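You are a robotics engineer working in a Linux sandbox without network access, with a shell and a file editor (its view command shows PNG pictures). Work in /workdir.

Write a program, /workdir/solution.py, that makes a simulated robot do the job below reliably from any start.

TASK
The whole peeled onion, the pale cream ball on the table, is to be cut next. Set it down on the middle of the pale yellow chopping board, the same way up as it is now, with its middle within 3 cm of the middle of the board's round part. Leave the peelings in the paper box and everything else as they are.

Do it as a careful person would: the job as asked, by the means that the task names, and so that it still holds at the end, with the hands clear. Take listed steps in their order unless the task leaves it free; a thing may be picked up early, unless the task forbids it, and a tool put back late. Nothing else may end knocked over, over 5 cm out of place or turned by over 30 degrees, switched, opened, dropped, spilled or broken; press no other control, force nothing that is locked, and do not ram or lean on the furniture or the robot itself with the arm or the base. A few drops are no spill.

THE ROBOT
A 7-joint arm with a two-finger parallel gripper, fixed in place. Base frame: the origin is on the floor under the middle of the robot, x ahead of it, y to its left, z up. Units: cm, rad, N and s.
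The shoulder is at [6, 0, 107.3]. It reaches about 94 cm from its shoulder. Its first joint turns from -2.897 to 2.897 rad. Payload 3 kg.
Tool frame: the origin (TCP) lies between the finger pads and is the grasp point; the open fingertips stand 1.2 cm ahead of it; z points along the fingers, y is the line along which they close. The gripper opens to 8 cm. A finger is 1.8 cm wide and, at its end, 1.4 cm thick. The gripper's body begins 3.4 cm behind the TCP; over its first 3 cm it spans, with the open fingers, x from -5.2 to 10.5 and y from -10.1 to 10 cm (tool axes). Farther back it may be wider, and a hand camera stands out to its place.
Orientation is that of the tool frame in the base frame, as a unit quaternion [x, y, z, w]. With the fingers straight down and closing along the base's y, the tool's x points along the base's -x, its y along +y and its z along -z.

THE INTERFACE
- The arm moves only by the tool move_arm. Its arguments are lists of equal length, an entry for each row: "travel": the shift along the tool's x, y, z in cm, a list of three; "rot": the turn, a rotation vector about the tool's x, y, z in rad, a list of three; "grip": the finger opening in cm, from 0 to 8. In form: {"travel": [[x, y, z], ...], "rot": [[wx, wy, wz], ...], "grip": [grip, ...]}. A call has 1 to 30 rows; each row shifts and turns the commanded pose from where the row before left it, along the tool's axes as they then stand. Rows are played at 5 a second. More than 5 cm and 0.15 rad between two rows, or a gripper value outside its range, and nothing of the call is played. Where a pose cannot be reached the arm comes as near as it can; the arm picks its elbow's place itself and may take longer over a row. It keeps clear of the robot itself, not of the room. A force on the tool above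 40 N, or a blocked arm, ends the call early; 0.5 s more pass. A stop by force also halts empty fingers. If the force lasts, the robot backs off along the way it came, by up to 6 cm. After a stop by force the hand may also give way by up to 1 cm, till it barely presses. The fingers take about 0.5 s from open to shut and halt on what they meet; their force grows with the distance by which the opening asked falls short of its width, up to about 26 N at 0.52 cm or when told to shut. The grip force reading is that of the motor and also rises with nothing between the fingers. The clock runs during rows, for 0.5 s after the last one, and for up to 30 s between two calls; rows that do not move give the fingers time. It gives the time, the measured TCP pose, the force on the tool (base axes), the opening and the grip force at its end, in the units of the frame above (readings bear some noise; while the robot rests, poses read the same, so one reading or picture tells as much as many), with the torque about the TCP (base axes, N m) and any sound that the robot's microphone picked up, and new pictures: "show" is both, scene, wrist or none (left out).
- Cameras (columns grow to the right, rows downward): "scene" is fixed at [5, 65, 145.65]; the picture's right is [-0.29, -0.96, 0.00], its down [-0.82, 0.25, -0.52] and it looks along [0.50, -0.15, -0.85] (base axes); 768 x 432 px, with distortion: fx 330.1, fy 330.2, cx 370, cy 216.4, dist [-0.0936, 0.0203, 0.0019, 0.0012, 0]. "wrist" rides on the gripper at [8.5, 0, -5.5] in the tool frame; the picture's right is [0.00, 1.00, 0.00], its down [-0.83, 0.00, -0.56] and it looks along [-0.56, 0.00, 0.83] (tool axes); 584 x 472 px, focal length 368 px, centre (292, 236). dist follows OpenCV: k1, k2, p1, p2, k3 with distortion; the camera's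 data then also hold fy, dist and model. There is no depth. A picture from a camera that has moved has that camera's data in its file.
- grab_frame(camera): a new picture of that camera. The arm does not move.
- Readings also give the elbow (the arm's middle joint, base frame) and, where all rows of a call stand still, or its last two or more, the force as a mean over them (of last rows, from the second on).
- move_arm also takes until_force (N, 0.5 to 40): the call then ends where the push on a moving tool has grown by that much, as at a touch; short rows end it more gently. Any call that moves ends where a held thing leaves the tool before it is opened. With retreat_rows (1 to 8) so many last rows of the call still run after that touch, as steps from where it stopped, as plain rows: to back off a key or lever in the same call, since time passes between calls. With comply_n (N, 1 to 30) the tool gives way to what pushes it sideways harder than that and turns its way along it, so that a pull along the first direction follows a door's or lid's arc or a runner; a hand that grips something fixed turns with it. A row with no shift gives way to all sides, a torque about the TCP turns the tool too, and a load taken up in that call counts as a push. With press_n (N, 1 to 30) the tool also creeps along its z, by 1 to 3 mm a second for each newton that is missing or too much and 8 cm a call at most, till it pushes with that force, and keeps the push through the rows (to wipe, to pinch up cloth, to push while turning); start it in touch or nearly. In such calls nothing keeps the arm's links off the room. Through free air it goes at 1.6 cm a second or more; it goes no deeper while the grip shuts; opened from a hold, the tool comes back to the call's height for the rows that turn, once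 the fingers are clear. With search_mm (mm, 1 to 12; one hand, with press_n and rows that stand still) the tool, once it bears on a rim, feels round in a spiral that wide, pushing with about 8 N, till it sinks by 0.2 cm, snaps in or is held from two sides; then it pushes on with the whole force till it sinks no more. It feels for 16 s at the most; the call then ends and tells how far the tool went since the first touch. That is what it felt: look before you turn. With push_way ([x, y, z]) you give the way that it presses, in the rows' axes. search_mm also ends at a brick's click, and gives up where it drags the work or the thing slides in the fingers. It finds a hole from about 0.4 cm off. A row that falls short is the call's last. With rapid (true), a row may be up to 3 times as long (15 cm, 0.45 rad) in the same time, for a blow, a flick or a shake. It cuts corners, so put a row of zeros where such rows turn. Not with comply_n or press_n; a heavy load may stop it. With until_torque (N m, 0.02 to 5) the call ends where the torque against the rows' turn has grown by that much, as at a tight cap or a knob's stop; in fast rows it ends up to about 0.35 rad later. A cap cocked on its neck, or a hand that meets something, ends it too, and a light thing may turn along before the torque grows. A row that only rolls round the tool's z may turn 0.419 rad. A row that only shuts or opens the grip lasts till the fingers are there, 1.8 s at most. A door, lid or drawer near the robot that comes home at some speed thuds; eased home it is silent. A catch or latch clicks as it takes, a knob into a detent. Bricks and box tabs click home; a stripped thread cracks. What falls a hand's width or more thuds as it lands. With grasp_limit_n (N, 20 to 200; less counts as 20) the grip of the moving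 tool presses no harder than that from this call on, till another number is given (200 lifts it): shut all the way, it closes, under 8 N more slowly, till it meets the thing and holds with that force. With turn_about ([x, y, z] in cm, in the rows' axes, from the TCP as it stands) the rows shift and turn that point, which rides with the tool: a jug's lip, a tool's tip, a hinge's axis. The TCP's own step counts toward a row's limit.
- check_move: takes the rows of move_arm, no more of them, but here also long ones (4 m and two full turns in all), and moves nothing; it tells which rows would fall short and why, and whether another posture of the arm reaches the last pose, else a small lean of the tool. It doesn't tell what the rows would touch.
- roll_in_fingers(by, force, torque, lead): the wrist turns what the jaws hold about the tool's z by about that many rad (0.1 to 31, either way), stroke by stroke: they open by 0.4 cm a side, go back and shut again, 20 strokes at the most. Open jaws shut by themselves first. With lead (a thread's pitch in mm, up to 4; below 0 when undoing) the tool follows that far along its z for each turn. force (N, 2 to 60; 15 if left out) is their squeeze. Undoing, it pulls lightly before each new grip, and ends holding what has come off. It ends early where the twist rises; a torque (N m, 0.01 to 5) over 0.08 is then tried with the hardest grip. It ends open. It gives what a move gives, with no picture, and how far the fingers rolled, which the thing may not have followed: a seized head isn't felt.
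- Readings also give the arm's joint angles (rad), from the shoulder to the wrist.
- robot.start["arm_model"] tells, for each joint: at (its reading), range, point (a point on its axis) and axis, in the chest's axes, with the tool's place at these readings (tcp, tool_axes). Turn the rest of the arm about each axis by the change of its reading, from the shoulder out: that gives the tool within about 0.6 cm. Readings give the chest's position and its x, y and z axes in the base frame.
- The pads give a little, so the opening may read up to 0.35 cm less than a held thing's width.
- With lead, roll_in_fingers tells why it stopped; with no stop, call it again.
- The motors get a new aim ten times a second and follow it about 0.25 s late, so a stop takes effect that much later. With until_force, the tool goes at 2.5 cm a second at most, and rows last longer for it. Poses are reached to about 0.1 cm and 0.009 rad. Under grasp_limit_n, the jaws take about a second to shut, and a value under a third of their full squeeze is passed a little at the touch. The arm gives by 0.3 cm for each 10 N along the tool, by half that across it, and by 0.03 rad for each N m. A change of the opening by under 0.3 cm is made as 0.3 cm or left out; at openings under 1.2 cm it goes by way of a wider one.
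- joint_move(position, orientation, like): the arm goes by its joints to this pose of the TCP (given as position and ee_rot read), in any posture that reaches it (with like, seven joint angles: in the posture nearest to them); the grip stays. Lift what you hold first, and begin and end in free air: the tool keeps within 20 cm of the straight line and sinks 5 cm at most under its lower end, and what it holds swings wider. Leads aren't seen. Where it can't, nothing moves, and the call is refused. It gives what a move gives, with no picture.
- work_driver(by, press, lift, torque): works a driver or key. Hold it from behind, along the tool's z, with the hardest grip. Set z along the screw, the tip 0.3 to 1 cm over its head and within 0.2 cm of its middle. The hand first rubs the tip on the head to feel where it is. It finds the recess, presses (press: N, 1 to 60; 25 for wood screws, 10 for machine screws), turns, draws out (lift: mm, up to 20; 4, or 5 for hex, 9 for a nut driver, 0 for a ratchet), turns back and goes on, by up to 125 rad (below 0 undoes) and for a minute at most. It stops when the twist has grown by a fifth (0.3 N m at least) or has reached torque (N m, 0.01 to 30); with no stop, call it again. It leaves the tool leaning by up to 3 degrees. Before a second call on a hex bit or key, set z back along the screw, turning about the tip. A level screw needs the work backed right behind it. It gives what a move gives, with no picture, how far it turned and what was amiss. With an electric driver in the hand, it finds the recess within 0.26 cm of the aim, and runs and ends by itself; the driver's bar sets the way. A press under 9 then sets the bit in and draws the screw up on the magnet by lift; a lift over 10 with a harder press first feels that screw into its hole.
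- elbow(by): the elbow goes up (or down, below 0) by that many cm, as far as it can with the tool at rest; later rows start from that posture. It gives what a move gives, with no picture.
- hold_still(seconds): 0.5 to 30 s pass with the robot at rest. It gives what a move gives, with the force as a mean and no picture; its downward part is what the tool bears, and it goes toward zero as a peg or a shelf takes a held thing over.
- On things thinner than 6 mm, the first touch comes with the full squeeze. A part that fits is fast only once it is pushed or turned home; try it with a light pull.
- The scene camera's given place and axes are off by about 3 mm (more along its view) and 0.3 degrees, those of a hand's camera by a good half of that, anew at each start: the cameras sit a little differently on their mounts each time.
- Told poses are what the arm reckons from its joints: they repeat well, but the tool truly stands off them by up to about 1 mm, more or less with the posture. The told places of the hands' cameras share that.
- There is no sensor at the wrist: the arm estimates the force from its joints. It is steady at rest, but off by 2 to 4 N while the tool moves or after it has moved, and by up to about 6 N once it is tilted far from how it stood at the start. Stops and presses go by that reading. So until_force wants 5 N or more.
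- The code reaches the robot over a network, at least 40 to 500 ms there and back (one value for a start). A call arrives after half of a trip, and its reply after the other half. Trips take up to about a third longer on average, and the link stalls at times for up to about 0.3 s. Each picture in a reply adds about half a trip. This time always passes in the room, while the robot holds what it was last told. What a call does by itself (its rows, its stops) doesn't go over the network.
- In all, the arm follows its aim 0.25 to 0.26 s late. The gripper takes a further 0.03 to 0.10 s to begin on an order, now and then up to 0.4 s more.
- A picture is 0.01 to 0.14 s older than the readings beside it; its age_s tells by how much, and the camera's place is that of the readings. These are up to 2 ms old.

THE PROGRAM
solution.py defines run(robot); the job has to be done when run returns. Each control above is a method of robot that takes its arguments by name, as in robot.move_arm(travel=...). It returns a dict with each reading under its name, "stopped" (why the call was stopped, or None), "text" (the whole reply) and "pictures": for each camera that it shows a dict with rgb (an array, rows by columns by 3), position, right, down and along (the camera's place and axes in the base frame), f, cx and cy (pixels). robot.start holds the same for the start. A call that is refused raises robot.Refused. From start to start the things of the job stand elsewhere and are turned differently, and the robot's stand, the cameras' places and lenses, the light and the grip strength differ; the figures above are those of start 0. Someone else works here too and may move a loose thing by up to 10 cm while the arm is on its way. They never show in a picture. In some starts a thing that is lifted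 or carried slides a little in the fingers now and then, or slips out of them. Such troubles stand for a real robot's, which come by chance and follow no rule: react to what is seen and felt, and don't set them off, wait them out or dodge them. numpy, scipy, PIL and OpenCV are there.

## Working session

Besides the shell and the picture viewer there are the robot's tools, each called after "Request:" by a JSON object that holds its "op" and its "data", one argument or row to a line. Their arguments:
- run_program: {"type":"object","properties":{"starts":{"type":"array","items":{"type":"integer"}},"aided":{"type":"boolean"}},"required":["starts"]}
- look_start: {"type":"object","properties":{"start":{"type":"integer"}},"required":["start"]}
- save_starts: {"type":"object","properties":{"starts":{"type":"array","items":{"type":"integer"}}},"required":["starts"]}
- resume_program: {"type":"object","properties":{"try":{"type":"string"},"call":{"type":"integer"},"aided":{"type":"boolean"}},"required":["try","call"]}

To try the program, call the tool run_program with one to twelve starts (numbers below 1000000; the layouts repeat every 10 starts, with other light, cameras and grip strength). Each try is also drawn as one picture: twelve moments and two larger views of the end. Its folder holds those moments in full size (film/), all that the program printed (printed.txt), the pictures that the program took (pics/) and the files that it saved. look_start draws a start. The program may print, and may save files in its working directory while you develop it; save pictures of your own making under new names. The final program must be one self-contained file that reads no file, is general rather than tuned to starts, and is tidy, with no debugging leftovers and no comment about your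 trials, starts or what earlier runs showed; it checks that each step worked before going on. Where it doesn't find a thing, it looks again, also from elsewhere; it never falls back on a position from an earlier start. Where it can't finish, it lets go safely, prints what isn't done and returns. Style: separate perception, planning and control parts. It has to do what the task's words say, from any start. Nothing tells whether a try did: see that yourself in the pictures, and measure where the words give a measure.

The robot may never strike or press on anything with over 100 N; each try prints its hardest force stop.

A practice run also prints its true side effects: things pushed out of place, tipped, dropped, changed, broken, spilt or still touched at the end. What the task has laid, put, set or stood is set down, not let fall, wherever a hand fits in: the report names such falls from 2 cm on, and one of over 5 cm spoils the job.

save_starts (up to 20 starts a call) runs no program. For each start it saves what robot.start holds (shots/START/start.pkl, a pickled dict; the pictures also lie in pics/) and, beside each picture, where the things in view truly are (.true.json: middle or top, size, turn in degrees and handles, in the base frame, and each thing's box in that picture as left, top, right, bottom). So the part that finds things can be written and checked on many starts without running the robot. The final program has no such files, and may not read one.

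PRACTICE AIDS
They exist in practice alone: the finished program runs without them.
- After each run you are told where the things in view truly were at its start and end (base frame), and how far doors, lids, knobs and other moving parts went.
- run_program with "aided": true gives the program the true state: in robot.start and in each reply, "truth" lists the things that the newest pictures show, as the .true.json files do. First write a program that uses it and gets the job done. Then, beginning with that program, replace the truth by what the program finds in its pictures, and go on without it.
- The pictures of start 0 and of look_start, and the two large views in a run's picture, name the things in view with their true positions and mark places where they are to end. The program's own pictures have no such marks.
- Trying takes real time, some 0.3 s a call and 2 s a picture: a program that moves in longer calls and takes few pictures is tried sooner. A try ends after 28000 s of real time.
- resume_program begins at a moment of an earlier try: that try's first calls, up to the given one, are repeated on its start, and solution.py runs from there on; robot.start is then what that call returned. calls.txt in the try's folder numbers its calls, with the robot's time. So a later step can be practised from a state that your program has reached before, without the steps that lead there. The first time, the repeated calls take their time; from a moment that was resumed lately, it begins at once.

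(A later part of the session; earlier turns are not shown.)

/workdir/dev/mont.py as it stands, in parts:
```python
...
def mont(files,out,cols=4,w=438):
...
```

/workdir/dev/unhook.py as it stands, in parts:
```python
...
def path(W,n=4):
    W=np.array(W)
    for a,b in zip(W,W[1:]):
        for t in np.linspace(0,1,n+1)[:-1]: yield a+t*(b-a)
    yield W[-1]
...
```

Request:
{"op": "run_program", "data": {
  "starts": [20470,31581,42692,53703,64814,75925,86036,97147,108258,119369,220471,331583]
}}

```text
start 20470: the program ran to its end; ended at 53 s after 41 calls; force stops 0; side effects: none; picture: runs/027_start20470/film.png
truly, at the start (base frame, cm): peeled onion middle [37.9, 55.1, 74.9], turned 151.0 degrees; bamboo chopping board top [23.5, 70.0, 73.0], turned -135.0 degrees; bamboo chopping board middle [23.5, 68.5, 72.5], turned -109.0 degrees; curry plate middle [0.7, 79.2, 74.2], turned -135.0 degrees
truly, at the end (base frame, cm): peeled onion middle [24.0, 69.8, 75.9], turned 151.0 degrees; bamboo chopping board top [23.5, 70.0, 73.0], turned -135.0 degrees; bamboo chopping board middle [23.5, 68.5, 72.5], turned -109.0 degrees; carrot peeling middle [27.7, 83.8, 74.3], turned -134.0 degrees; carrot peeling middle [28.9, 84.0, 74.6], turned -131.0 degrees; onion skin middle [32.4, 86.1, 75.1], turned -139.0 degrees; onion skin middle [29.8, 85.8, 74.4], turned -135.0 degrees; outer onion layer middle [26.9, 87.3, 75.1], turned -135.0 degrees; onion skin middle [25.4, 88.3, 73.7], turned -135.0 degrees; folded paper box middle [30.8, 89.4, 74.0], turned -146.0 degrees; onion end middle [36.1, 89.7, 72.6], turned -115.0 degrees; curry plate middle [0.7, 79.2, 74.2], turned -135.0 degrees; spoon middle [14.1, 95.5, 72.9],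 turned -130.0 degrees
The onion stands 0.4 cm from the board's middle.
Done.

start 31581: the program ran to its end; ended at 69 s after 41 calls; force stops 0; side effects: none; picture: runs/027_start31581/film.png
truly, at the start (base frame, cm): peeled onion middle [35.9, 61.0, 74.9], turned -152.0 degrees; bamboo chopping board top [16.4, 70.0, 73.0], turned -135.0 degrees; bamboo chopping board middle [16.4, 68.5, 72.5], turned -109.0 degrees
truly, at the end (base frame, cm): peeled onion middle [16.7, 69.6, 75.9], turned -152.0 degrees; bamboo chopping board middle [16.4, 68.5, 72.5], turned -109.0 degrees; carrot peeling middle [20.7, 83.8, 74.3], turned -134.0 degrees; carrot peeling middle [21.8, 84.0, 74.6], turned -131.0 degrees; onion skin middle [25.3, 86.1, 75.1], turned -139.0 degrees; onion skin middle [22.8, 85.8, 74.4], turned -135.0 degrees; outer onion layer middle [19.8, 87.3, 75.1], turned -135.0 degrees; onion skin middle [18.3, 88.3, 73.7], turned -135.0 degrees; folded paper box middle [23.8, 89.4, 74.0], turned -146.0 degrees; onion end middle [29.0, 89.7, 72.6], turned -115.0 degrees; curry plate middle [-6.4, 79.2, 74.2], turned -135.0 degrees; onion end middle [26.1, 94.2, 73.2], turned 65.0 degrees; spoon middle [7.1, 95.5, 72.9], turned -130.0 degrees; garlic skin middle [43.0, 88.5, 72.6], turned -125.0 degrees; garlic clove in its skin middle [44.0, 87.8, 72.7], turned -125.0 degrees; garlic skin middle [34.2, 98.5, 72.6], turned -55.0 degrees
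The onion stands 0.1 cm from the board's middle.
Done.

start 42692: the program ran to its end; ended at 94 s after 63 calls; force stops 0; side effects: none; picture: runs/027_start42692/film.png
truly, at the start (base frame, cm): peeled onion middle [31.5, 53.5, 74.9], turned 37.0 degrees; bamboo chopping board top [23.5, 77.1, 73.0], turned -135.0 degrees; bamboo chopping board middle [23.5, 75.6, 72.5], turned -109.0 degrees
truly, at the end (base frame, cm): peeled onion middle [23.8, 77.0, 75.9], turned 41.0 degrees; bamboo chopping board middle [23.5, 75.6, 72.5], turned -109.0 degrees; carrot peeling middle [27.7, 90.9, 74.3], turned -134.0 degrees; carrot peeling middle [28.9, 91.1, 74.6], turned -131.0 degrees; onion skin middle [32.3, 93.2, 75.1], turned -139.0 degrees; onion skin middle [29.8, 92.9, 74.4], turned -135.0 degrees; outer onion layer middle [26.9, 94.3, 75.1], turned -135.0 degrees; onion skin middle [25.3, 95.4, 73.7], turned -135.0 degrees; folded paper box middle [30.8, 96.5, 74.0], turned -146.0 degrees; curry plate middle [0.7, 86.3, 74.2], turned -135.0 degrees; spoon middle [14.1, 102.5, 72.9], turned -130.0 degrees
Setback: the onion slipped in the fingers.
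The onion stands 0.4 cm from the board's middle.
Done.

start 53703: the program ran to its end; ended at 90 s after 57 calls; force stops 0; side effects: none; picture: runs/027_start53703/film.png
truly, at the start (base frame, cm): peeled onion middle [5.6, 52.7, 74.9], turned -52.0 degrees; bamboo chopping board top [12.9, 73.5, 73.0], turned -135.0 degrees
truly, at the end (base frame, cm): peeled onion middle [13.5, 73.1, 75.9], turned -51.0 degrees; bamboo chopping board top [12.9, 73.5, 73.0], turned -135.0 degrees; bamboo chopping board middle [12.9, 72.1, 72.5], turned -109.0 degrees; carrot peeling middle [17.1, 87.4, 74.3], turned -134.0 degrees; carrot peeling middle [18.3, 87.5, 74.6], turned -131.0 degrees; onion skin middle [21.8, 89.6, 75.1], turned -139.0 degrees; onion skin middle [19.2, 89.4, 74.4], turned -135.0 degrees; outer onion layer middle [16.3, 90.8, 75.1], turned -135.0 degrees; onion skin middle [14.7, 91.9, 73.7], turned -135.0 degrees; folded paper box middle [20.2, 92.9, 74.0], turned -146.0 degrees; onion end middle [25.5, 93.3, 72.6], turned -115.0 degrees; curry plate middle [-9.9, 82.7, 74.2], turned -135.0 degrees; spoon middle [3.5, 99.0, 72.9], turned -130.0 degrees; garlic skin middle [39.5, 92.1, 72.6], turned -125.0 degrees; garlic clove in its skin middle [40.5, 91.4, 72.7], turned -125.0 degrees; peeled garlic clove middle [39.5, 97.7, 72.9], turned -22.0 degrees
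Setback: the onion is no longer where it was.
The onion stands 0.2 cm from the board's middle.
Done.

start 64814: the program ran to its end; ended at 94 s after 62 calls; force stops 0; side effects: none; picture: runs/027_start64814/film.png
truly, at the start (base frame, cm): peeled onion middle [26.9, 49.0, 74.9], turned -160.0 degrees; bamboo chopping board top [20.0, 73.5, 73.0], turned -135.0 degrees
truly, at the end (base frame, cm): peeled onion middle [19.7, 72.7, 75.9], turned -155.0 degrees; bamboo chopping board middle [19.9, 72.1, 72.5], turned -109.0 degrees; carrot peeling middle [24.2, 87.4, 74.3], turned -134.0 degrees; carrot peeling middle [25.3, 87.5, 74.6], turned -131.0 degrees; onion skin middle [28.8, 89.6, 75.1], turned -139.0 degrees; onion skin middle [26.3, 89.4, 74.4], turned -135.0 degrees; outer onion layer middle [23.4, 90.8, 75.1], turned -135.0 degrees; onion skin middle [21.8, 91.9, 73.7], turned -135.0 degrees; folded paper box middle [27.3, 92.9, 74.0], turned -146.0 degrees; onion end middle [32.5, 93.3, 72.6], turned -115.0 degrees; curry plate middle [-2.8, 82.7, 74.2], turned -135.0 degrees; spoon middle [10.6, 99.0, 72.9], turned -130.0 degrees; block of curry roux middle [56.0, 88.4, 73.3], turned -135.0 degrees
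Setback: the onion slipped in the fingers.
The onion stands 0.9 cm from the board's middle.
Done.

start 75925: the program ran to its end; ended at 95 s after 52 calls; force stops 0; side effects: none; picture: runs/027_start75925/film.png
truly, at the start (base frame, cm): peeled onion middle [19.3, 45.2, 74.9], turned -95.0 degrees; bamboo chopping board top [16.5, 70.0, 73.0], turned -135.0 degrees; bamboo chopping board middle [16.4, 68.5, 72.5], turned -109.0 degrees
truly, at the end (base frame, cm): peeled onion middle [16.9, 69.7, 75.9], turned -93.0 degrees; bamboo chopping board middle [16.4, 68.5, 72.5], turned -109.0 degrees; carrot peeling middle [20.7, 83.8, 74.3], turned -134.0 degrees; carrot peeling middle [21.8, 84.0, 74.6], turned -131.0 degrees; onion skin middle [25.3, 86.1, 75.1], turned -139.0 degrees; onion skin middle [22.8, 85.8, 74.4], turned -135.0 degrees; outer onion layer middle [19.8, 87.3, 75.1], turned -135.0 degrees; onion skin middle [18.3, 88.3, 73.7], turned -135.0 degrees; folded paper box middle [23.8, 89.4, 74.0], turned -146.0 degrees; onion end middle [29.0, 89.7, 72.6], turned -115.0 degrees; curry plate middle [-6.4, 79.2, 74.2], turned -135.0 degrees; spoon middle [7.1, 95.5, 72.9], turned -130.0 degrees
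Setback: the onion is no longer where it was.
The onion stands 0.3 cm from the board's middle.
Done.

start 86036: the program ran to its end; ended at 77 s after 43 calls; force stops 0; side effects: none; picture: runs/027_start86036/film.png
truly, at the start (base frame, cm): peeled onion middle [17.5, 47.9, 74.9], turned 117.0 degrees; bamboo chopping board top [20.0, 73.5, 73.0], turned -135.0 degrees; bamboo chopping board middle [20.0, 72.1, 72.5], turned -109.0 degrees
truly, at the end (base frame, cm): peeled onion middle [20.2, 73.3, 75.9], turned 117.0 degrees; bamboo chopping board middle [20.0, 72.1, 72.5], turned -109.0 degrees; carrot peeling middle [24.2, 87.4, 74.3], turned -134.0 degrees; carrot peeling middle [25.3, 87.5, 74.6], turned -131.0 degrees; onion skin middle [28.8, 89.6, 75.1], turned -139.0 degrees; onion skin middle [26.3, 89.4, 74.4], turned -135.0 degrees; outer onion layer middle [23.4, 90.8, 75.1], turned -135.0 degrees; onion skin middle [21.8, 91.9, 73.7], turned -135.0 degrees; folded paper box middle [27.3, 92.9, 74.0], turned -146.0 degrees; onion end middle [32.6, 93.3, 72.6], turned -115.0 degrees; curry plate middle [-2.8, 82.7, 74.2], turned -135.0 degrees; spoon middle [10.6, 99.0, 72.9], turned -130.0 degrees; garlic skin middle [46.5, 92.1, 72.6], turned -125.0 degrees; garlic clove in its skin middle [47.6, 91.4, 72.7], turned -125.0 degrees; garlic skin middle [37.7, 102.0, 72.6], turned -55.0 degrees; garlic clove in its skin middle [38.7, 102.7, 72.7], turned -55.0 degrees
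The onion stands 0.2 cm from the board's middle.
Done.

start 97147: the program ran to its end; ended at 70 s after 43 calls; force stops 0; side effects: none; picture: runs/027_start97147/film.png
truly, at the start (base frame, cm): peeled onion middle [23.0, 46.4, 74.9], turned 106.0 degrees; bamboo chopping board top [20.0, 73.5, 73.0], turned -135.0 degrees; bamboo chopping board middle [20.0, 72.1, 72.5], turned -109.0 degrees; curry plate middle [-2.8, 82.7, 74.2], turned -135.0 degrees
truly, at the end (base frame, cm): peeled onion middle [20.3, 73.3, 75.9], turned 106.0 degrees; bamboo chopping board middle [20.0, 72.1, 72.5], turned -109.0 degrees; carrot peeling middle [24.2, 87.4, 74.3], turned -134.0 degrees; carrot peeling middle [25.3, 87.5, 74.6], turned -131.0 degrees; onion skin middle [28.8, 89.6, 75.1], turned -139.0 degrees; onion skin middle [26.3, 89.4, 74.4], turned -135.0 degrees; outer onion layer middle [23.4, 90.8, 75.1], turned -135.0 degrees; onion skin middle [21.8, 91.9, 73.7], turned -135.0 degrees; folded paper box middle [27.3, 92.9, 74.0], turned -146.0 degrees; onion end middle [32.6, 93.3, 72.6], turned -115.0 degrees; curry plate middle [-2.8, 82.7, 74.2], turned -135.0 degrees; spoon middle [10.6, 99.0, 72.9], turned -130.0 degrees
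The onion stands 0.3 cm from the board's middle.
Done.

start 108258: the program ran to its end; ended at 52 s after 41 calls; force stops 0; side effects: none; picture: runs/027_start108258/film.png
truly, at the start (base frame, cm): peeled onion middle [31.0, 48.6, 74.9], turned 53.0 degrees; bamboo chopping board top [20.0, 66.4, 73.0], turned -135.0 degrees; bamboo chopping board middle [20.0, 65.0, 72.5], turned -109.0 degrees; curry plate middle [-2.8, 75.7, 74.2], turned -135.0 degrees
truly, at the end (base frame, cm): peeled onion middle [20.0, 65.8, 75.9], turned 53.0 degrees; bamboo chopping board middle [20.0, 65.0, 72.5], turned -109.0 degrees; carrot peeling middle [24.2, 80.3, 74.3], turned -134.0 degrees; carrot peeling middle [25.3, 80.5, 74.6], turned -131.0 degrees; onion skin middle [26.3, 82.3, 74.4], turned -135.0 degrees; onion skin middle [28.8, 82.6, 75.1], turned -139.0 degrees; outer onion layer middle [23.4, 83.7, 75.1], turned -135.0 degrees; onion skin middle [21.8, 84.8, 73.7], turned -135.0 degrees; folded paper box middle [27.3, 85.9, 74.0], turned -146.0 degrees; curry plate middle [-2.8, 75.7, 74.2], turned -135.0 degrees; onion end middle [32.6, 86.2, 72.6], turned -115.0 degrees; onion end middle [29.7, 90.7, 73.2], turned 65.0 degrees; spoon middle [10.6, 91.9, 72.9], turned -130.0 degrees; garlic skin middle [46.5, 85.0, 72.6], turned -125.0 degrees; garlic clove in its skin middle [47.6, 84.3, 72.7], turned -125.0 degrees; garlic skin middle [37.7, 94.9, 72.6], turned -55.0 degrees
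The onion stands 0.2 cm from the board's middle.
Done.

start 119369: the program ran to its end; ended at 79 s after 54 calls; force stops 0; side effects: none; picture: runs/027_start119369/film.png
truly, at the start (base frame, cm): peeled onion middle [31.0, 61.2, 74.9], turned 94.0 degrees; bamboo chopping board top [20.0, 80.6, 73.0], turned -135.0 degrees
truly, at the end (base frame, cm): peeled onion middle [20.5, 80.7, 75.9], turned 91.0 degrees; bamboo chopping board middle [20.0, 79.1, 72.5], turned -109.0 degrees; carrot peeling middle [24.2, 94.5, 74.3], turned -134.0 degrees; carrot peeling middle [25.3, 94.6, 74.6], turned -131.0 degrees; onion skin middle [28.8, 96.7, 75.1], turned -139.0 degrees; onion skin middle [26.3, 96.4, 74.4], turned -135.0 degrees; outer onion layer middle [23.4, 97.9, 75.1], turned -135.0 degrees; onion skin middle [21.8, 98.9, 73.7], turned -135.0 degrees; folded paper box middle [27.3, 100.0, 74.0], turned -146.0 degrees; curry plate middle [-2.8, 89.8, 74.2], turned -135.0 degrees; onion end middle [29.7, 104.8, 73.2], turned 65.0 degrees; spoon middle [10.6, 106.1, 72.9], turned -130.0 degrees; garlic skin middle [46.5, 99.1, 72.6], turned -125.0 degrees; garlic clove in its skin middle [47.6, 98.4, 72.7], turned -125.0 degrees; garlic skin middle [37.7, 109.1, 72.6], turned -55.0 degrees; garlic clove in its skin middle [38.7, 109.8, 72.7], turned -55.0 degrees
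Setback: the onion is no longer where it was.
The onion stands 0.5 cm from the board's middle.
Done.

start 220471: the program ran to its end; ended at 144 s after 93 calls; force stops 0; side effects: none; picture: runs/027_start220471/film.png
truly, at the start (base frame, cm): peeled onion middle [35.9, 61.0, 74.9], turned -152.0 degrees; bamboo chopping board top [16.5, 70.0, 73.0], turned -135.0 degrees; bamboo chopping board middle [16.4, 68.5, 72.5], turned -109.0 degrees
truly, at the end (base frame, cm): peeled onion middle [16.5, 70.1, 75.9], turned -155.0 degrees; bamboo chopping board middle [16.4, 68.5, 72.5], turned -109.0 degrees; carrot peeling middle [20.7, 83.8, 74.3], turned -134.0 degrees; carrot peeling middle [21.8, 84.0, 74.6], turned -131.0 degrees; onion skin middle [25.3, 86.1, 75.1], turned -139.0 degrees; onion skin middle [22.8, 85.8, 74.4], turned -135.0 degrees; outer onion layer middle [19.8, 87.3, 75.1], turned -135.0 degrees; onion skin middle [18.3, 88.3, 73.7], turned -135.0 degrees; folded paper box middle [23.8, 89.4, 74.0], turned -146.0 degrees; onion end middle [29.0, 89.7, 72.6], turned -115.0 degrees; curry plate middle [-6.4, 79.2, 74.2], turned -135.0 degrees; onion end middle [26.2, 94.2, 73.2], turned 65.0 degrees; spoon middle [7.1, 95.5, 72.9], turned -130.0 degrees; garlic skin middle [43.0, 88.5, 72.6], turned -125.0 degrees; garlic clove in its skin middle [44.0, 87.8, 72.7], turned -125.0 degrees; garlic skin middle [34.2, 98.5, 72.6], turned -55.0 degrees
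Setback: the onion is no longer where it was.
Setback: the onion slipped in the fingers.
Setback: the onion slipped in the fingers.
The onion stands 0.5 cm from the board's middle.
Done.

start 331583: the program ran to its end; ended at 82 s after 57 calls; force stops 0; side effects: none; picture: runs/027_start331583/film.png
truly, at the start (base frame, cm): peeled onion middle [5.6, 52.7, 74.9], turned -51.0 degrees; bamboo chopping board top [12.9, 73.5, 73.0], turned -135.0 degrees; curry plate middle [-9.9, 82.7, 74.2], turned -135.0 degrees
truly, at the end (base frame, cm): peeled onion middle [13.4, 73.3, 75.9], turned -52.0 degrees; bamboo chopping board middle [12.9, 72.1, 72.5], turned -109.0 degrees; carrot peeling middle [17.1, 87.4, 74.3], turned -134.0 degrees; carrot peeling middle [18.3, 87.5, 74.6], turned -131.0 degrees; onion skin middle [21.7, 89.6, 75.1], turned -139.0 degrees; onion skin middle [19.2, 89.4, 74.4], turned -135.0 degrees; outer onion layer middle [16.3, 90.8, 75.1], turned -135.0 degrees; onion skin middle [14.7, 91.9, 73.7], turned -135.0 degrees; folded paper box middle [20.2, 92.9, 74.0], turned -146.0 degrees; onion end middle [25.5, 93.3, 72.6], turned -115.0 degrees; curry plate middle [-9.9, 82.7, 74.2], turned -135.0 degrees; onion end middle [22.6, 97.7, 73.2], turned 65.0 degrees; spoon middle [3.5, 99.0, 72.9], turned -130.0 degrees; garlic skin middle [39.4, 92.1, 72.6], turned -125.0 degrees; garlic clove in its skin middle [40.5, 91.4, 72.7], turned -125.0 degrees; garlic skin middle [30.6, 102.0, 72.6], turned -55.0 degrees
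Setback: the onion is no longer where it was.
The onion stands 0.0 cm from the board's middle.
Done.
```

```bash
cd /workdir; cat dev/mont.py; ls runs/027_start20470 runs/027_start20470/pics runs/027_start20470/film | head -80
python3 - <<'E'
import sys,glob
sys.path.insert(0,'dev')
from mont import mont
starts=[20470, 31581, 42692, 53703, 64814, 75925, 86036, 97147, 108258, 119369, 220471, 331583]
fs=[sorted(glob.glob(f'runs/027_start{s}/pics/*wrist.png'))[-1] for s in starts]
print(fs)
mont(fs,'dev/end027.png',4,400)
E
```

```text
import sys,glob,cv2,numpy as np
def mont(files,out,cols=4,w=438):
    ims=[]
    for f in files:
        im=cv2.imread(f) if isinstance(f,str) else f
        h=int(w*472/584)
        s=min(w/im.shape[1],h/im.shape[0])
        im=cv2.resize(im,None,fx=s,fy=s,interpolation=cv2.INTER_AREA)
        c=np.zeros((h,w,3),np.uint8); c[:min(h,im.shape[0]),:min(w,im.shape[1])]=im[:h,:w]
        if isinstance(f,str): cv2.putText(c,f.split('/')[-3][-10:]+' '+f.split('/')[-1][:9],(4,14),0,0.5,(0,255,0),1)
        ims.append(c)
    while len(ims)%cols: ims.append(ims[0]*0)
    cv2.imwrite(out,np.vstack([np.hstack(ims[i:i+cols]) for i in range(0,len(ims),cols)]))
if __name__=='__main__':
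    mont(sys.argv[2:],sys.argv[1])
runs/027_start20470:
calls.txt
film
film.png
pics
printed.txt
solution.py

runs/027_start20470/film:
00_0s.png
01_0s.png
02_6s.png
03_12s.png
04_20s.png
05_25s.png
06_31s.png
07_37s.png
08_42s.png
09_48s.png
10_53s.png
11_53s.png

runs/027_start20470/pics:
000_scene.json
000_scene.png
000_wrist.json
000_wrist.png
001_scene.json
001_scene.png
004_wrist.json
004_wrist.png
006_wrist.json
006_wrist.png
009_wrist.json
009_wrist.png
010_wrist.json
010_wrist.png
012_wrist.json
012_wrist.png
015_wrist.json
015_wrist.png
017_wrist.json
017_wrist.png
020_wrist.json
020_wrist.png
022_wrist.json
022_wrist.png
024_wrist.json
024_wrist.png
027_wrist.json
027_wrist.png
029_wrist.json
029_wrist.png
031_wrist.json
031_wrist.png
034_wrist.json
034_wrist.png
036_wrist.json
036_wrist.png
037_wrist.json
037_wrist.png
044_wrist.json
044_wrist.png
046_wrist.json
046_wrist.png
049_wrist.json
049_wrist.png
050_wrist.json
050_wrist.png
['runs/027_start20470/pics/050_wrist.png', 'runs/027_start31581/pics/052_wrist.png', 'runs/027_start42692/pics/076_wrist.png', 'runs/027_start53703/pics/071_wrist.png', 'runs/027_start64814/pics/077_wrist.png', 'runs/027_start75925/pics/066_wrist.png', 'runs/027_start86036/pics/055_wrist.png', 'runs/027_start97147/pics/053_wrist.png', 'runs/027_start108258/pics/049_wrist.png', 'runs/027_start119369/pics/066_wrist.png', 'runs/027_start220471/pics/113_wrist.png', 'runs/027_start331583/pics/069_wrist.png']
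```

View /workdir/runs/027_start220471/film.png

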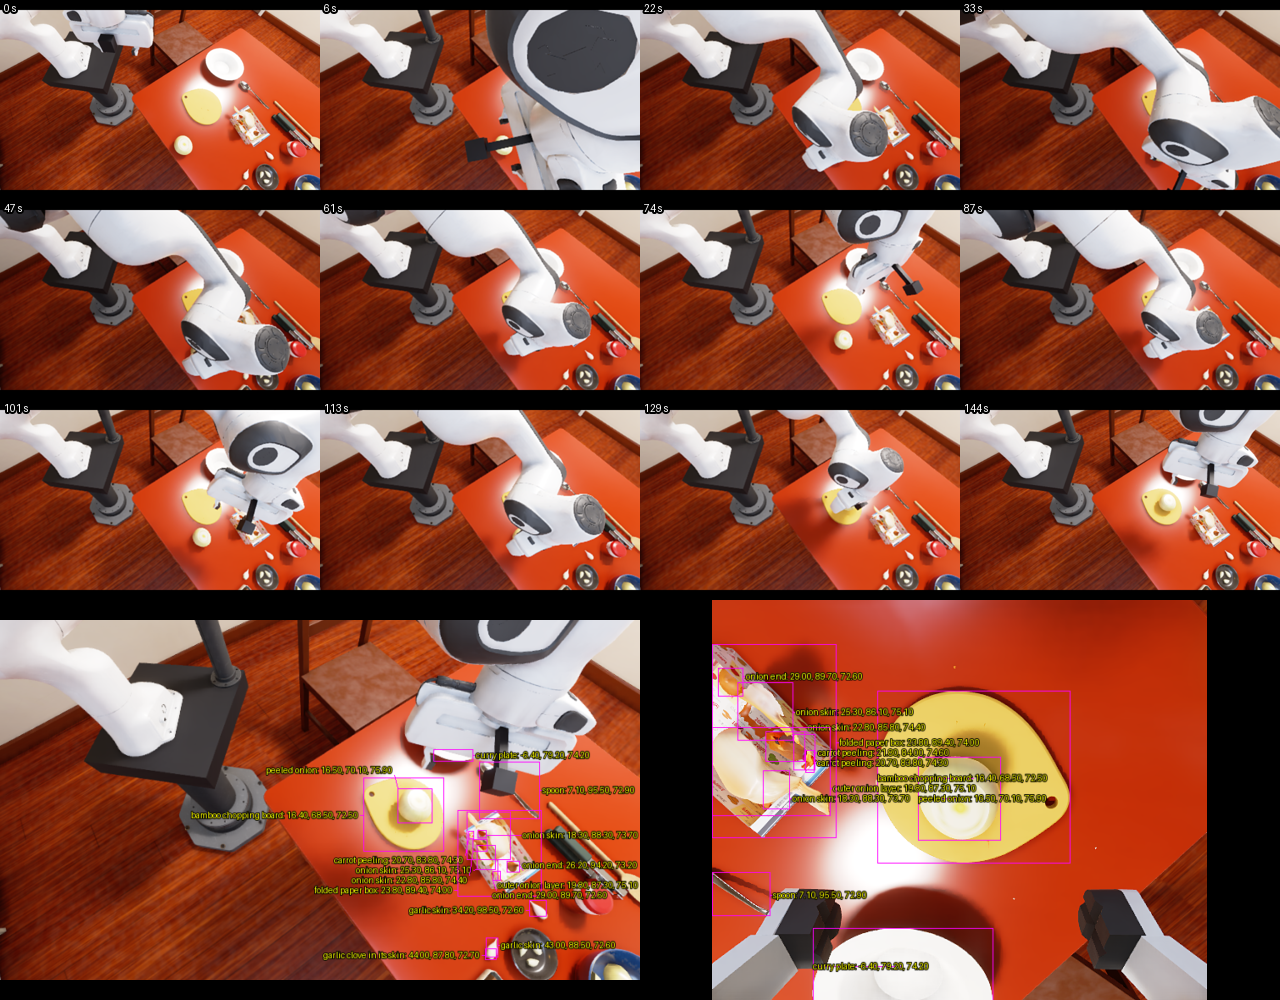

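View /workdir/dev/end027.png

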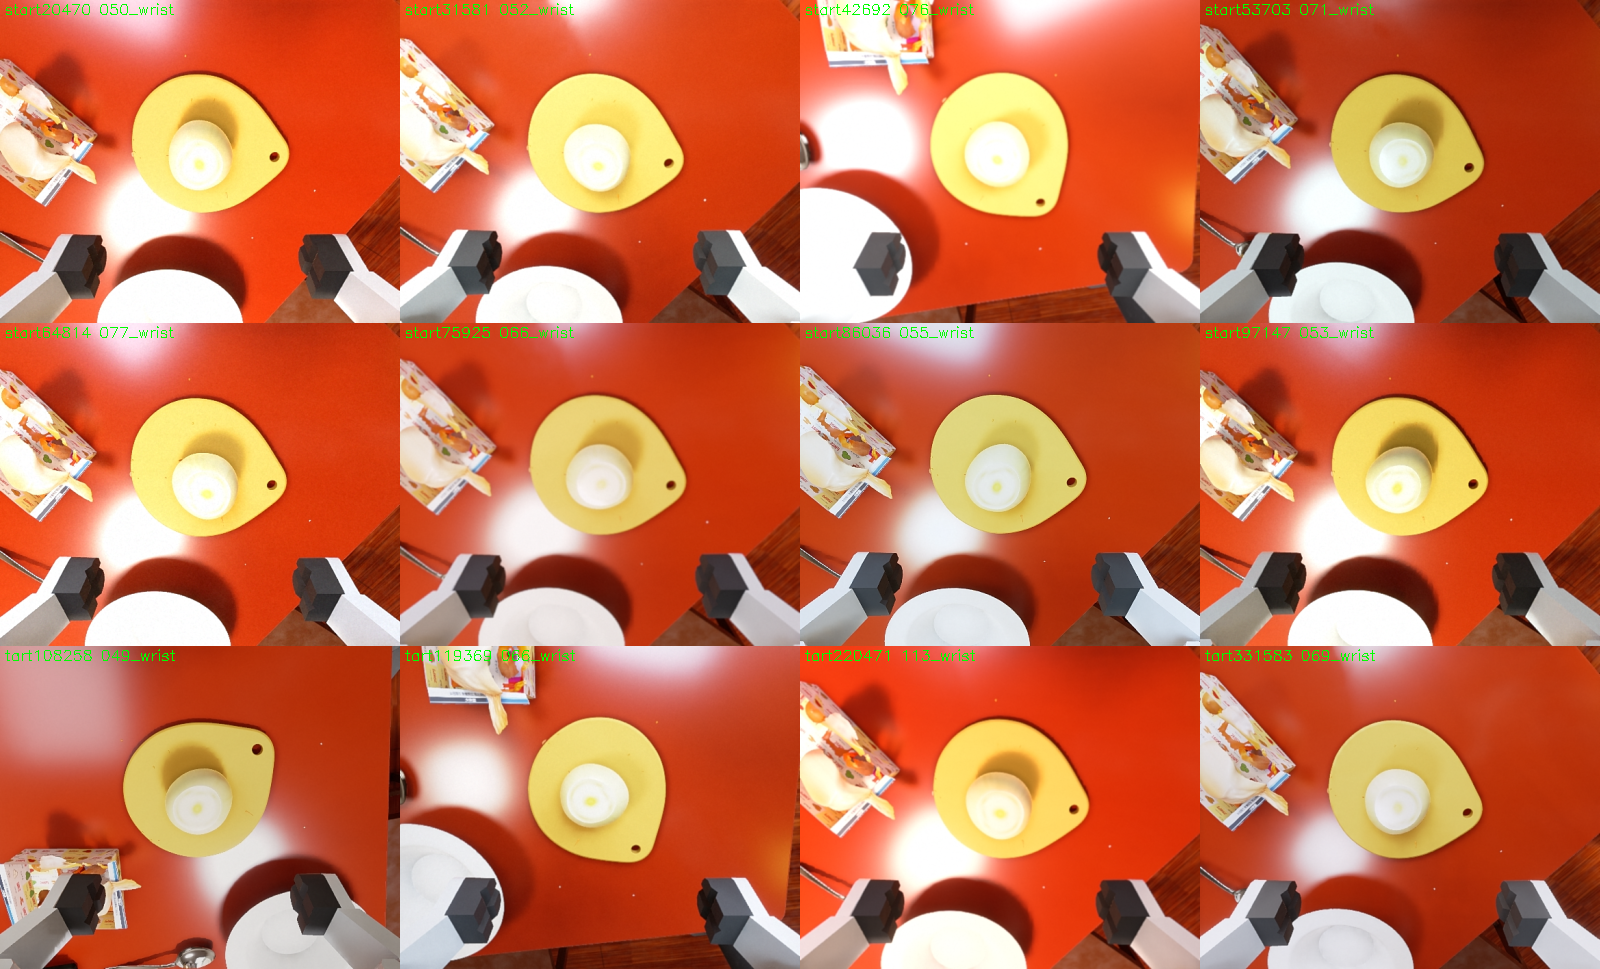

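Request:
{"op": "run_program", "data": {
  "starts": [412870,523941,634052,745163,856274,967385,178496,289507,390618,401729,512835,623946]
}}

```text
start 412870: the program ran to its end; ended at 64 s after 41 calls; force stops 0; side effects: none; picture: runs/028_start412870/film.png
truly, at the start (base frame, cm): peeled onion middle [37.9, 55.2, 74.9], turned 151.0 degrees; bamboo chopping board top [23.5, 70.0, 73.0], turned -135.0 degrees
truly, at the end (base frame, cm): peeled onion middle [23.7, 69.7, 75.9], turned 152.0 degrees; bamboo chopping board middle [23.5, 68.5, 72.5], turned -109.0 degrees; carrot peeling middle [27.7, 83.9, 74.3], turned -134.0 degrees; carrot peeling middle [28.9, 84.0, 74.6], turned -131.0 degrees; onion skin middle [32.3, 86.1, 75.1], turned -139.0 degrees; onion skin middle [29.8, 85.8, 74.4], turned -135.0 degrees; outer onion layer middle [26.9, 87.3, 75.1], turned -135.0 degrees; onion skin middle [25.3, 88.3, 73.7], turned -135.0 degrees; folded paper box middle [30.8, 89.4, 74.0], turned -146.0 degrees; onion end middle [36.1, 89.7, 72.6], turned -115.0 degrees; curry plate middle [0.7, 79.2, 74.2], turned -135.0 degrees; spoon middle [14.1, 95.5, 72.9], turned -130.0 degrees
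The onion stands 0.3 cm from the board's middle.
Done.

start 523941: the program ran to its end; ended at 54 s after 41 calls; force stops 0; side effects: none; picture: runs/028_start523941/film.png
truly, at the start (base frame, cm): peeled onion middle [35.9, 61.0, 74.9], turned -152.0 degrees; bamboo chopping board top [16.4, 70.0, 73.0], turned -135.0 degrees
truly, at the end (base frame, cm): peeled onion middle [16.3, 69.3, 75.9], turned -152.0 degrees; bamboo chopping board middle [16.4, 68.5, 72.5], turned -109.0 degrees; carrot peeling middle [20.7, 83.8, 74.3], turned -134.0 degrees; carrot peeling middle [21.8, 84.0, 74.6], turned -131.0 degrees; onion skin middle [25.3, 86.1, 75.1], turned -139.0 degrees; onion skin middle [22.8, 85.8, 74.4], turned -135.0 degrees; outer onion layer middle [19.8, 87.3, 75.1], turned -135.0 degrees; onion skin middle [18.3, 88.3, 73.7], turned -135.0 degrees; folded paper box middle [23.8, 89.4, 74.0], turned -146.0 degrees; onion end middle [29.0, 89.7, 72.6], turned -115.0 degrees; curry plate middle [-6.4, 79.2, 74.2], turned -135.0 degrees; spoon middle [7.1, 95.5, 72.9], turned -130.0 degrees; garlic skin middle [43.0, 88.5, 72.6], turned -125.0 degrees; garlic clove in its skin middle [44.0, 87.8, 72.7], turned -125.0 degrees; garlic skin middle [34.2, 98.5, 72.6], turned -55.0 degrees; peeled garlic clove middle [43.0, 94.2, 72.9], turned -22.0 degrees
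truly, parts that move: upper handle of the garlic press turns from 0 (shut) to 125 (open) degrees: -0 at the start, -0 to -0 on the way, -0 at the end
The onion stands 0.7 cm from the board's middle.
Done.

start 634052: the program ran to its end; ended at 118 s after 83 calls; force stops 0; side effects: none; picture: runs/028_start634052/film.png
truly, at the start (base frame, cm): peeled onion middle [31.5, 53.5, 74.9], turned 36.0 degrees; bamboo chopping board top [23.5, 77.1, 73.0], turned -135.0 degrees; bamboo chopping board middle [23.5, 75.6, 72.5], turned -109.0 degrees
truly, at the end (base frame, cm): peeled onion middle [23.7, 76.8, 75.9], turned 44.0 degrees; bamboo chopping board middle [23.5, 75.6, 72.5], turned -109.0 degrees; carrot peeling middle [27.7, 90.9, 74.3], turned -134.0 degrees; carrot peeling middle [28.9, 91.1, 74.6], turned -131.0 degrees; onion skin middle [32.4, 93.2, 75.1], turned -139.0 degrees; onion skin middle [29.8, 92.9, 74.4], turned -135.0 degrees; outer onion layer middle [26.9, 94.3, 75.1], turned -135.0 degrees; onion skin middle [25.4, 95.4, 73.7], turned -135.0 degrees; folded paper box middle [30.8, 96.5, 74.0], turned -146.0 degrees; onion end middle [36.1, 96.8, 72.6], turned -115.0 degrees; curry plate middle [0.7, 86.3, 74.2], turned -135.0 degrees; onion end middle [33.2, 101.3, 73.2], turned 65.0 degrees; spoon middle [14.1, 102.5, 72.9], turned -130.0 degrees; garlic skin middle [50.1, 95.6, 72.6], turned -125.0 degrees; garlic clove in its skin middle [51.1, 94.9, 72.7], turned -125.0 degrees; garlic skin middle [41.2, 105.5, 72.6], turned -55.0 degrees
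Setback: the onion slipped in the fingers.
Setback: the onion slipped in the fingers.
The onion stands 0.3 cm from the board's middle.
Done.

start 745163: the program ran to its end; ended at 87 s after 58 calls; force stops 0; side effects: none; picture: runs/028_start745163/film.png
truly, at the start (base frame, cm): peeled onion middle [5.6, 52.7, 74.9], turned -52.0 degrees; bamboo chopping board top [12.9, 73.5, 73.0], turned -135.0 degrees
truly, at the end (base frame, cm): peeled onion middle [13.2, 73.3, 75.9], turned -51.0 degrees; bamboo chopping board middle [12.9, 72.1, 72.5], turned -109.0 degrees; carrot peeling middle [17.1, 87.4, 74.3], turned -134.0 degrees; carrot peeling middle [18.3, 87.5, 74.6], turned -131.0 degrees; onion skin middle [21.8, 89.6, 75.1], turned -139.0 degrees; onion skin middle [19.2, 89.4, 74.4], turned -135.0 degrees; outer onion layer middle [16.3, 90.8, 75.1], turned -135.0 degrees; onion skin middle [14.7, 91.9, 73.7], turned -135.0 degrees; folded paper box middle [20.2, 92.9, 74.0], turned -146.0 degrees; onion end middle [25.5, 93.3, 72.6], turned -115.0 degrees; curry plate middle [-9.9, 82.7, 74.2], turned -135.0 degrees; onion end middle [22.6, 97.7, 73.2], turned 65.0 degrees; spoon middle [3.5, 99.0, 72.9], turned -130.0 degrees; upper handle of the garlic press middle [18.9, 112.9, 75.2], turned to -0.0 degrees (shut 0.0, open 125.0)
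truly, parts that move: upper handle of the garlic press turns from 0 (shut) to 125 (open) degrees: -0 at the start, -0 to -0 on the way, -0 at the end
Setback: the onion is no longer where it was.
The onion stands 0.1 cm from the board's middle.
Done.

start 856274: the program ran to its end; ended at 73 s after 43 calls; force stops 0; side effects: none; picture: runs/028_start856274/film.png
truly, at the start (base frame, cm): peeled onion middle [26.9, 49.0, 74.9], turned -160.0 degrees; bamboo chopping board top [20.0, 73.5, 73.0], turned -135.0 degrees
truly, at the end (base frame, cm): peeled onion middle [20.4, 73.5, 75.9], turned -160.0 degrees; bamboo chopping board middle [20.0, 72.1, 72.5], turned -109.0 degrees; carrot peeling middle [24.2, 87.4, 74.3], turned -134.0 degrees; carrot peeling middle [25.3, 87.5, 74.6], turned -131.0 degrees; onion skin middle [28.8, 89.6, 75.1], turned -139.0 degrees; onion skin middle [26.3, 89.4, 74.4], turned -135.0 degrees; outer onion layer middle [23.4, 90.8, 75.1], turned -135.0 degrees; onion skin middle [21.8, 91.9, 73.7], turned -135.0 degrees; folded paper box middle [27.3, 92.9, 74.0], turned -146.0 degrees; onion end middle [32.6, 93.3, 72.6], turned -115.0 degrees; curry plate middle [-2.8, 82.7, 74.2], turned -135.0 degrees; onion end middle [29.7, 97.7, 73.2], turned 65.0 degrees; spoon middle [10.6, 99.0, 72.9], turned -130.0 degrees; garlic skin middle [37.7, 102.0, 72.6], turned -55.0 degrees; garlic clove in its skin middle [38.7, 102.7, 72.7], turned -55.0 degrees; dial middle [35.0, 111.4, 76.8], turned to 0.0 degrees (shut 0.0, open 355.0)
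truly, parts that move: dial turns from 0 (shut) to 355 (open) degrees: 0 at the start, 0 to 0 on the way, 0 at the end; upper handle of the garlic press turns from 0 (shut) to 125 (open) degrees: -0 at the start, -0 to -0 on the way, -0 at the end
The onion stands 0.2 cm from the board's middle.
Done.

start 967385: the program ran to its end; ended at 781 s after 464 calls; force stops 0; side effects: none; picture: runs/028_start967385/film.png
truly, at the start (base frame, cm): peeled onion middle [19.3, 45.2, 74.9], turned -95.0 degrees; bamboo chopping board top [16.4, 70.0, 73.0], turned -135.0 degrees; bamboo chopping board middle [16.4, 68.5, 72.5], turned -109.0 degrees
truly, at the end (base frame, cm): peeled onion middle [20.8, 46.0, 74.9], turned -92.0 degrees; bamboo chopping board top [16.4, 70.0, 73.0], turned -135.0 degrees; bamboo chopping board middle [16.4, 68.5, 72.5], turned -109.0 degrees; carrot peeling middle [20.7, 83.8, 74.3], turned -134.0 degrees; carrot peeling middle [21.8, 84.0, 74.6], turned -131.0 degrees; onion skin middle [25.3, 86.1, 75.1], turned -139.0 degrees; onion skin middle [22.8, 85.8, 74.4], turned -135.0 degrees; outer onion layer middle [19.8, 87.3, 75.1], turned -135.0 degrees; onion skin middle [18.3, 88.3, 73.7], turned -135.0 degrees; folded paper box middle [23.8, 89.4, 74.0], turned -146.0 degrees; curry plate middle [-6.4, 79.2, 74.2], turned -135.0 degrees; spoon middle [7.1, 95.5, 72.9], turned -130.0 degrees; peeled garlic clove middle [43.0, 94.2, 72.9], turned -22.0 degrees; small black dish middle [43.5, 95.8, 73.0], turned -135.0 degrees; peeled garlic clove middle [42.3, 97.0, 72.9], turned -142.0 degrees; peeled garlic clove middle [45.1, 96.3, 72.9], turned 98.0 degrees
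Setback: the board is no longer where it was.
Setback: the board is no longer where it was.
Setback: the board is no longer where it was.
Setback: the board is no longer where it was.
Setback: the board is no longer where it was.
Setback: the board is no longer where it was.
Setback: the board is no longer where it was.
Setback: the board is no longer where it was.
Setback: the board is no longer where it was.
Setback: the board is no longer where it was.
Setback: the board is no longer where it was.
Setback: the board is no longer where it was.
Setback: the board is no longer where it was.
Setback: the board is no longer where it was.
Not done: the onion is 24.1 cm from the board's middle.

start 178496: the program ran to its end; ended at 59 s after 43 calls; force stops 0; side effects: none; picture: runs/028_start178496/film.png
truly, at the start (base frame, cm): peeled onion middle [17.5, 47.9, 74.9], turned 117.0 degrees; bamboo chopping board top [20.0, 73.5, 73.0], turned -135.0 degrees
truly, at the end (base frame, cm): peeled onion middle [20.6, 73.8, 75.9], turned 117.0 degrees; bamboo chopping board top [20.0, 73.5, 73.0], turned -135.0 degrees; bamboo chopping board middle [19.9, 72.1, 72.5], turned -109.0 degrees; carrot peeling middle [24.2, 87.4, 74.3], turned -134.0 degrees; carrot peeling middle [25.3, 87.5, 74.6], turned -131.0 degrees; onion skin middle [28.8, 89.6, 75.1], turned -139.0 degrees; onion skin middle [26.3, 89.4, 74.4], turned -135.0 degrees; outer onion layer middle [23.4, 90.8, 75.1], turned -135.0 degrees; onion skin middle [21.8, 91.9, 73.7], turned -135.0 degrees; folded paper box middle [27.3, 92.9, 74.0], turned -146.0 degrees; onion end middle [32.5, 93.3, 72.6], turned -115.0 degrees; curry plate middle [-2.8, 82.7, 74.2],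 turned -135.0 degrees; spoon middle [10.6, 99.0, 72.9], turned -130.0 degrees
truly, parts that move: upper handle of the garlic press turns from 0 (shut) to 125 (open) degrees: -0 at the start, -0 to -0 on the way, -0 at the end
The onion stands 0.8 cm from the board's middle.
Done.

start 289507: the program ran to its end; ended at 52 s after 43 calls; force stops 0; side effects: none; picture: runs/028_start289507/film.png
truly, at the start (base frame, cm): peeled onion middle [23.0, 46.4, 74.9], turned 106.0 degrees; bamboo chopping board top [20.0, 73.5, 73.0], turned -135.0 degrees
truly, at the end (base frame, cm): peeled onion middle [20.2, 72.9, 75.9], turned 106.0 degrees; bamboo chopping board middle [19.9, 72.1, 72.5], turned -109.0 degrees; carrot peeling middle [24.2, 87.4, 74.3], turned -134.0 degrees; carrot peeling middle [25.3, 87.5, 74.6], turned -131.0 degrees; onion skin middle [28.8, 89.6, 75.1], turned -139.0 degrees; onion skin middle [26.3, 89.4, 74.4], turned -135.0 degrees; outer onion layer middle [23.4, 90.8, 75.1], turned -135.0 degrees; onion skin middle [21.8, 91.9, 73.7], turned -135.0 degrees; folded paper box middle [27.3, 92.9, 74.0], turned -146.0 degrees; onion end middle [32.5, 93.3, 72.6], turned -115.0 degrees; curry plate middle [-2.8, 82.7, 74.2], turned -135.0 degrees; onion end middle [29.7, 97.7, 73.2], turned 65.0 degrees; spoon middle [10.6, 99.0, 72.9], turned -130.0 degrees; garlic skin middle [46.5, 92.1, 72.6], turned -125.0 degrees; garlic clove in its skin middle [47.5, 91.4, 72.7], turned -125.0 degrees; garlic skin middle [37.7, 102.0, 72.6], turned -55.0 degrees
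The onion stands 0.2 cm from the board's middle.
Done.

start 390618: the program ran to its end; ended at 85 s after 54 calls; force stops 0; side effects: none; picture: runs/028_start390618/film.png
truly, at the start (base frame, cm): peeled onion middle [31.0, 48.6, 74.9], turned 53.0 degrees; bamboo chopping board top [20.0, 66.5, 73.0], turned -135.0 degrees; bamboo chopping board middle [19.9, 65.0, 72.5], turned -109.0 degrees
truly, at the end (base frame, cm): peeled onion middle [20.0, 65.8, 75.9], turned 59.0 degrees; bamboo chopping board middle [19.9, 65.0, 72.5], turned -109.0 degrees; carrot peeling middle [24.2, 80.3, 74.3], turned -134.0 degrees; carrot peeling middle [25.3, 80.5, 74.6], turned -131.0 degrees; onion skin middle [28.8, 82.6, 75.1], turned -139.0 degrees; onion skin middle [26.3, 82.3, 74.4], turned -135.0 degrees; outer onion layer middle [23.4, 83.7, 75.1], turned -135.0 degrees; onion skin middle [21.8, 84.8, 73.7], turned -135.0 degrees; folded paper box middle [27.3, 85.9, 74.0], turned -146.0 degrees; onion end middle [32.6, 86.2, 72.6], turned -115.0 degrees; curry plate middle [-2.8, 75.7, 74.2], turned -135.0 degrees; onion end middle [29.7, 90.7, 73.2], turned 65.0 degrees; spoon middle [10.6, 91.9, 72.9], turned -130.0 degrees; upper handle of the garlic press middle [25.9, 105.8, 75.2], turned to -0.0 degrees (shut 0.0, open 125.0)
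truly, parts that move: upper handle of the garlic press turns from 0 (shut) to 125 (open) degrees: -0 at the start, -0 to -0 on the way, -0 at the end
Setback: the onion is no longer where it was.
The onion stands 0.3 cm from the board's middle.
Done.

start 401729: the program ran to its end; ended at 60 s after 43 calls; force stops 0; side effects: none; picture: runs/028_start401729/film.png
truly, at the start (base frame, cm): peeled onion middle [31.0, 61.2, 74.9], turned 94.0 degrees; bamboo chopping board top [20.0, 80.6, 73.0], turned -135.0 degrees
truly, at the end (base frame, cm): peeled onion middle [20.3, 80.6, 75.9], turned 94.0 degrees; bamboo chopping board middle [19.9, 79.2, 72.5], turned -109.0 degrees; carrot peeling middle [24.2, 94.5, 74.3], turned -134.0 degrees; carrot peeling middle [25.3, 94.6, 74.6], turned -131.0 degrees; onion skin middle [28.8, 96.7, 75.1], turned -139.0 degrees; onion skin middle [26.3, 96.4, 74.4], turned -135.0 degrees; outer onion layer middle [23.4, 97.9, 75.1], turned -135.0 degrees; onion skin middle [21.8, 98.9, 73.7], turned -135.0 degrees; folded paper box middle [27.3, 100.0, 74.0], turned -146.0 degrees; curry plate middle [-2.8, 89.8, 74.2], turned -135.0 degrees; spoon middle [10.6, 106.1, 72.9], turned -130.0 degrees
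truly, parts that move: upper handle of the garlic press turns from 0 (shut) to 125 (open) degrees: -0 at the start, -0 to -0 on the way, -0 at the end
The onion stands 0.6 cm from the board's middle.
Done.

start 512835: the program ran to its end; ended at 53 s after 43 calls; force stops 0; side effects: none; picture: runs/028_start512835/film.png
truly, at the start (base frame, cm): peeled onion middle [19.3, 45.2, 74.9], turned -95.0 degrees; bamboo chopping board top [16.4, 70.0, 73.0], turned -135.0 degrees; bamboo chopping board middle [16.4, 68.5, 72.5], turned -109.0 degrees
truly, at the end (base frame, cm): peeled onion middle [16.5, 69.3, 75.9], turned -95.0 degrees; bamboo chopping board middle [16.4, 68.5, 72.5], turned -109.0 degrees; carrot peeling middle [20.7, 83.8, 74.3], turned -134.0 degrees; carrot peeling middle [21.8, 84.0, 74.6], turned -131.0 degrees; onion skin middle [25.3, 86.1, 75.1], turned -139.0 degrees; onion skin middle [22.8, 85.8, 74.4], turned -135.0 degrees; outer onion layer middle [19.8, 87.3, 75.1], turned -135.0 degrees; onion skin middle [18.3, 88.3, 73.7], turned -135.0 degrees; folded paper box middle [23.8, 89.4, 74.0], turned -146.0 degrees; onion end middle [29.0, 89.7, 72.6], turned -115.0 degrees; curry plate middle [-6.4, 79.2, 74.2], turned -135.0 degrees; onion end middle [26.1, 94.2, 73.2], turned 65.0 degrees; spoon middle [7.1, 95.5, 72.9], turned -130.0 degrees; upper handle of the garlic press middle [22.4, 109.4, 75.2], turned to -0.0 degrees (shut 0.0, open 125.0)
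truly, parts that move: upper handle of the garlic press turns from 0 (shut) to 125 (open) degrees: -0 at the start, -0 to -0 on the way, -0 at the end
The onion stands 0.5 cm from the board's middle.
Done.

start 623946: the program ran to its end; ended at 100 s after 62 calls; force stops 0; side effects: none; picture: runs/028_start623946/film.png
truly, at the start (base frame, cm): peeled onion middle [17.5, 47.9, 74.9], turned 117.0 degrees; bamboo chopping board top [20.0, 73.5, 73.0], turned -135.0 degrees
truly, at the end (base frame, cm): peeled onion middle [20.0, 72.9, 75.9], turned 119.0 degrees; bamboo chopping board middle [20.0, 72.1, 72.5], turned -109.0 degrees; carrot peeling middle [24.2, 87.4, 74.3], turned -134.0 degrees; carrot peeling middle [25.3, 87.5, 74.6], turned -131.0 degrees; onion skin middle [28.8, 89.6, 75.1], turned -139.0 degrees; onion skin middle [26.3, 89.4, 74.4], turned -135.0 degrees; outer onion layer middle [23.4, 90.8, 75.1], turned -135.0 degrees; onion skin middle [21.8, 91.9, 73.7], turned -135.0 degrees; folded paper box middle [27.3, 92.9, 74.0], turned -146.0 degrees; onion end middle [32.6, 93.3, 72.6], turned -115.0 degrees; curry plate middle [-2.8, 82.7, 74.2], turned -135.0 degrees; spoon middle [10.6, 99.0, 72.9], turned -130.0 degrees; block of curry roux middle [53.7, 90.7, 73.3], turned -135.0 degrees; block of curry roux middle [56.0, 88.4, 73.3], turned -135.0 degrees
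Setback: the onion slipped in the fingers.
The onion stands 0.3 cm from the board's middle.
Done.
```

```bash
cd /workdir; cp solution.py dev/solution_028.py; head -60 runs/028_start967385/calls.txt | cut -c1-150; ls runs/028_start967385/pics/*.png | head -40
python3 - <<'E'
import sys,glob
sys.path.insert(0,'dev')
from mont import mont
fs=sorted(glob.glob(f'runs/028_start967385/pics/*wrist.png'))[:20]
mont(fs,'dev/f967385.png',5,320)
E
```

```text
1 0.2 s grab_frame
2 6.4 s move_arm
3 6.7 s grab_frame
4 10.1 s move_arm
5 10.4 s grab_frame
6 13.4 s move_arm
7 13.9 s grab_frame
8 20.0 s move_arm
9 20.3 s grab_frame
10 21.0 s grab_frame
11 27.1 s move_arm
12 27.4 s grab_frame
13 31.1 s move_arm
14 31.4 s grab_frame
15 33.0 s move_arm
16 33.3 s grab_frame
17 36.7 s move_arm
18 37.0 s grab_frame
19 39.0 s move_arm
20 39.3 s grab_frame
21 41.3 s move_arm
22 41.6 s grab_frame
23 45.1 s move_arm
24 45.4 s grab_frame
25 47.4 s move_arm
26 47.7 s grab_frame
27 49.7 s move_arm
28 50.0 s grab_frame
29 52.2 s move_arm
30 52.5 s grab_frame
31 55.5 s move_arm
32 55.8 s grab_frame
33 56.3 s grab_frame
34 62.7 s move_arm
35 63.0 s grab_frame
36 65.3 s move_arm
37 67.0 s move_arm
38 69.3 s move_arm
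39 72.8 s move_arm
40 73.1 s grab_frame
41 75.9 s move_arm
42 76.2 s grab_frame
43 79.5 s move_arm
44 79.8 s grab_frame
45 83.7 s move_arm
46 84.0 s grab_frame
47 85.6 s move_arm
48 85.9 s grab_frame
49 89.5 s move_arm
50 89.8 s grab_frame
51 91.9 s move_arm
52 92.2 s grab_frame
53 94.2 s move_arm
54 94.5 s grab_frame
55 97.8 s move_arm
56 98.1 s grab_frame
57 100.1 s move_arm
58 100.4 s grab_frame
59 102.4 s move_arm
60 102.7 s grab_frame
runs/028_start967385/pics/000_scene.png
runs/028_start967385/pics/000_wrist.png
runs/028_start967385/pics/001_scene.png
runs/028_start967385/pics/004_wrist.png
runs/028_start967385/pics/006_wrist.png
runs/028_start967385/pics/009_wrist.png
runs/028_start967385/pics/012_wrist.png
runs/028_start967385/pics/013_wrist.png
runs/028_start967385/pics/016_wrist.png
runs/028_start967385/pics/018_wrist.png
runs/028_start967385/pics/021_wrist.png
runs/028_start967385/pics/023_wrist.png
runs/028_start967385/pics/026_wrist.png
runs/028_start967385/pics/028_wrist.png
runs/028_start967385/pics/031_wrist.png
runs/028_start967385/pics/033_wrist.png
runs/028_start967385/pics/035_wrist.png
runs/028_start967385/pics/038_wrist.png
runs/028_start967385/pics/040_wrist.png
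runs/028_start967385/pics/041_wrist.png
runs/028_start967385/pics/044_wrist.png
runs/028_start967385/pics/050_wrist.png
runs/028_start967385/pics/053_wrist.png
runs/028_start967385/pics/055_wrist.png
runs/028_start967385/pics/058_wrist.png
runs/028_start967385/pics/060_wrist.png
runs/028_start967385/pics/063_wrist.png
runs/028_start967385/pics/065_wrist.png
runs/028_start967385/pics/067_wrist.png
runs/028_start967385/pics/070_wrist.png
runs/028_start967385/pics/072_wrist.png
runs/028_start967385/pics/074_wrist.png
runs/028_start967385/pics/077_wrist.png
runs/028_start967385/pics/079_wrist.png
runs/028_start967385/pics/080_wrist.png
runs/028_start967385/pics/083_wrist.png
runs/028_start967385/pics/089_wrist.png
runs/028_start967385/pics/092_wrist.png
runs/028_start967385/pics/094_wrist.png
runs/028_start967385/pics/097_wrist.png
```

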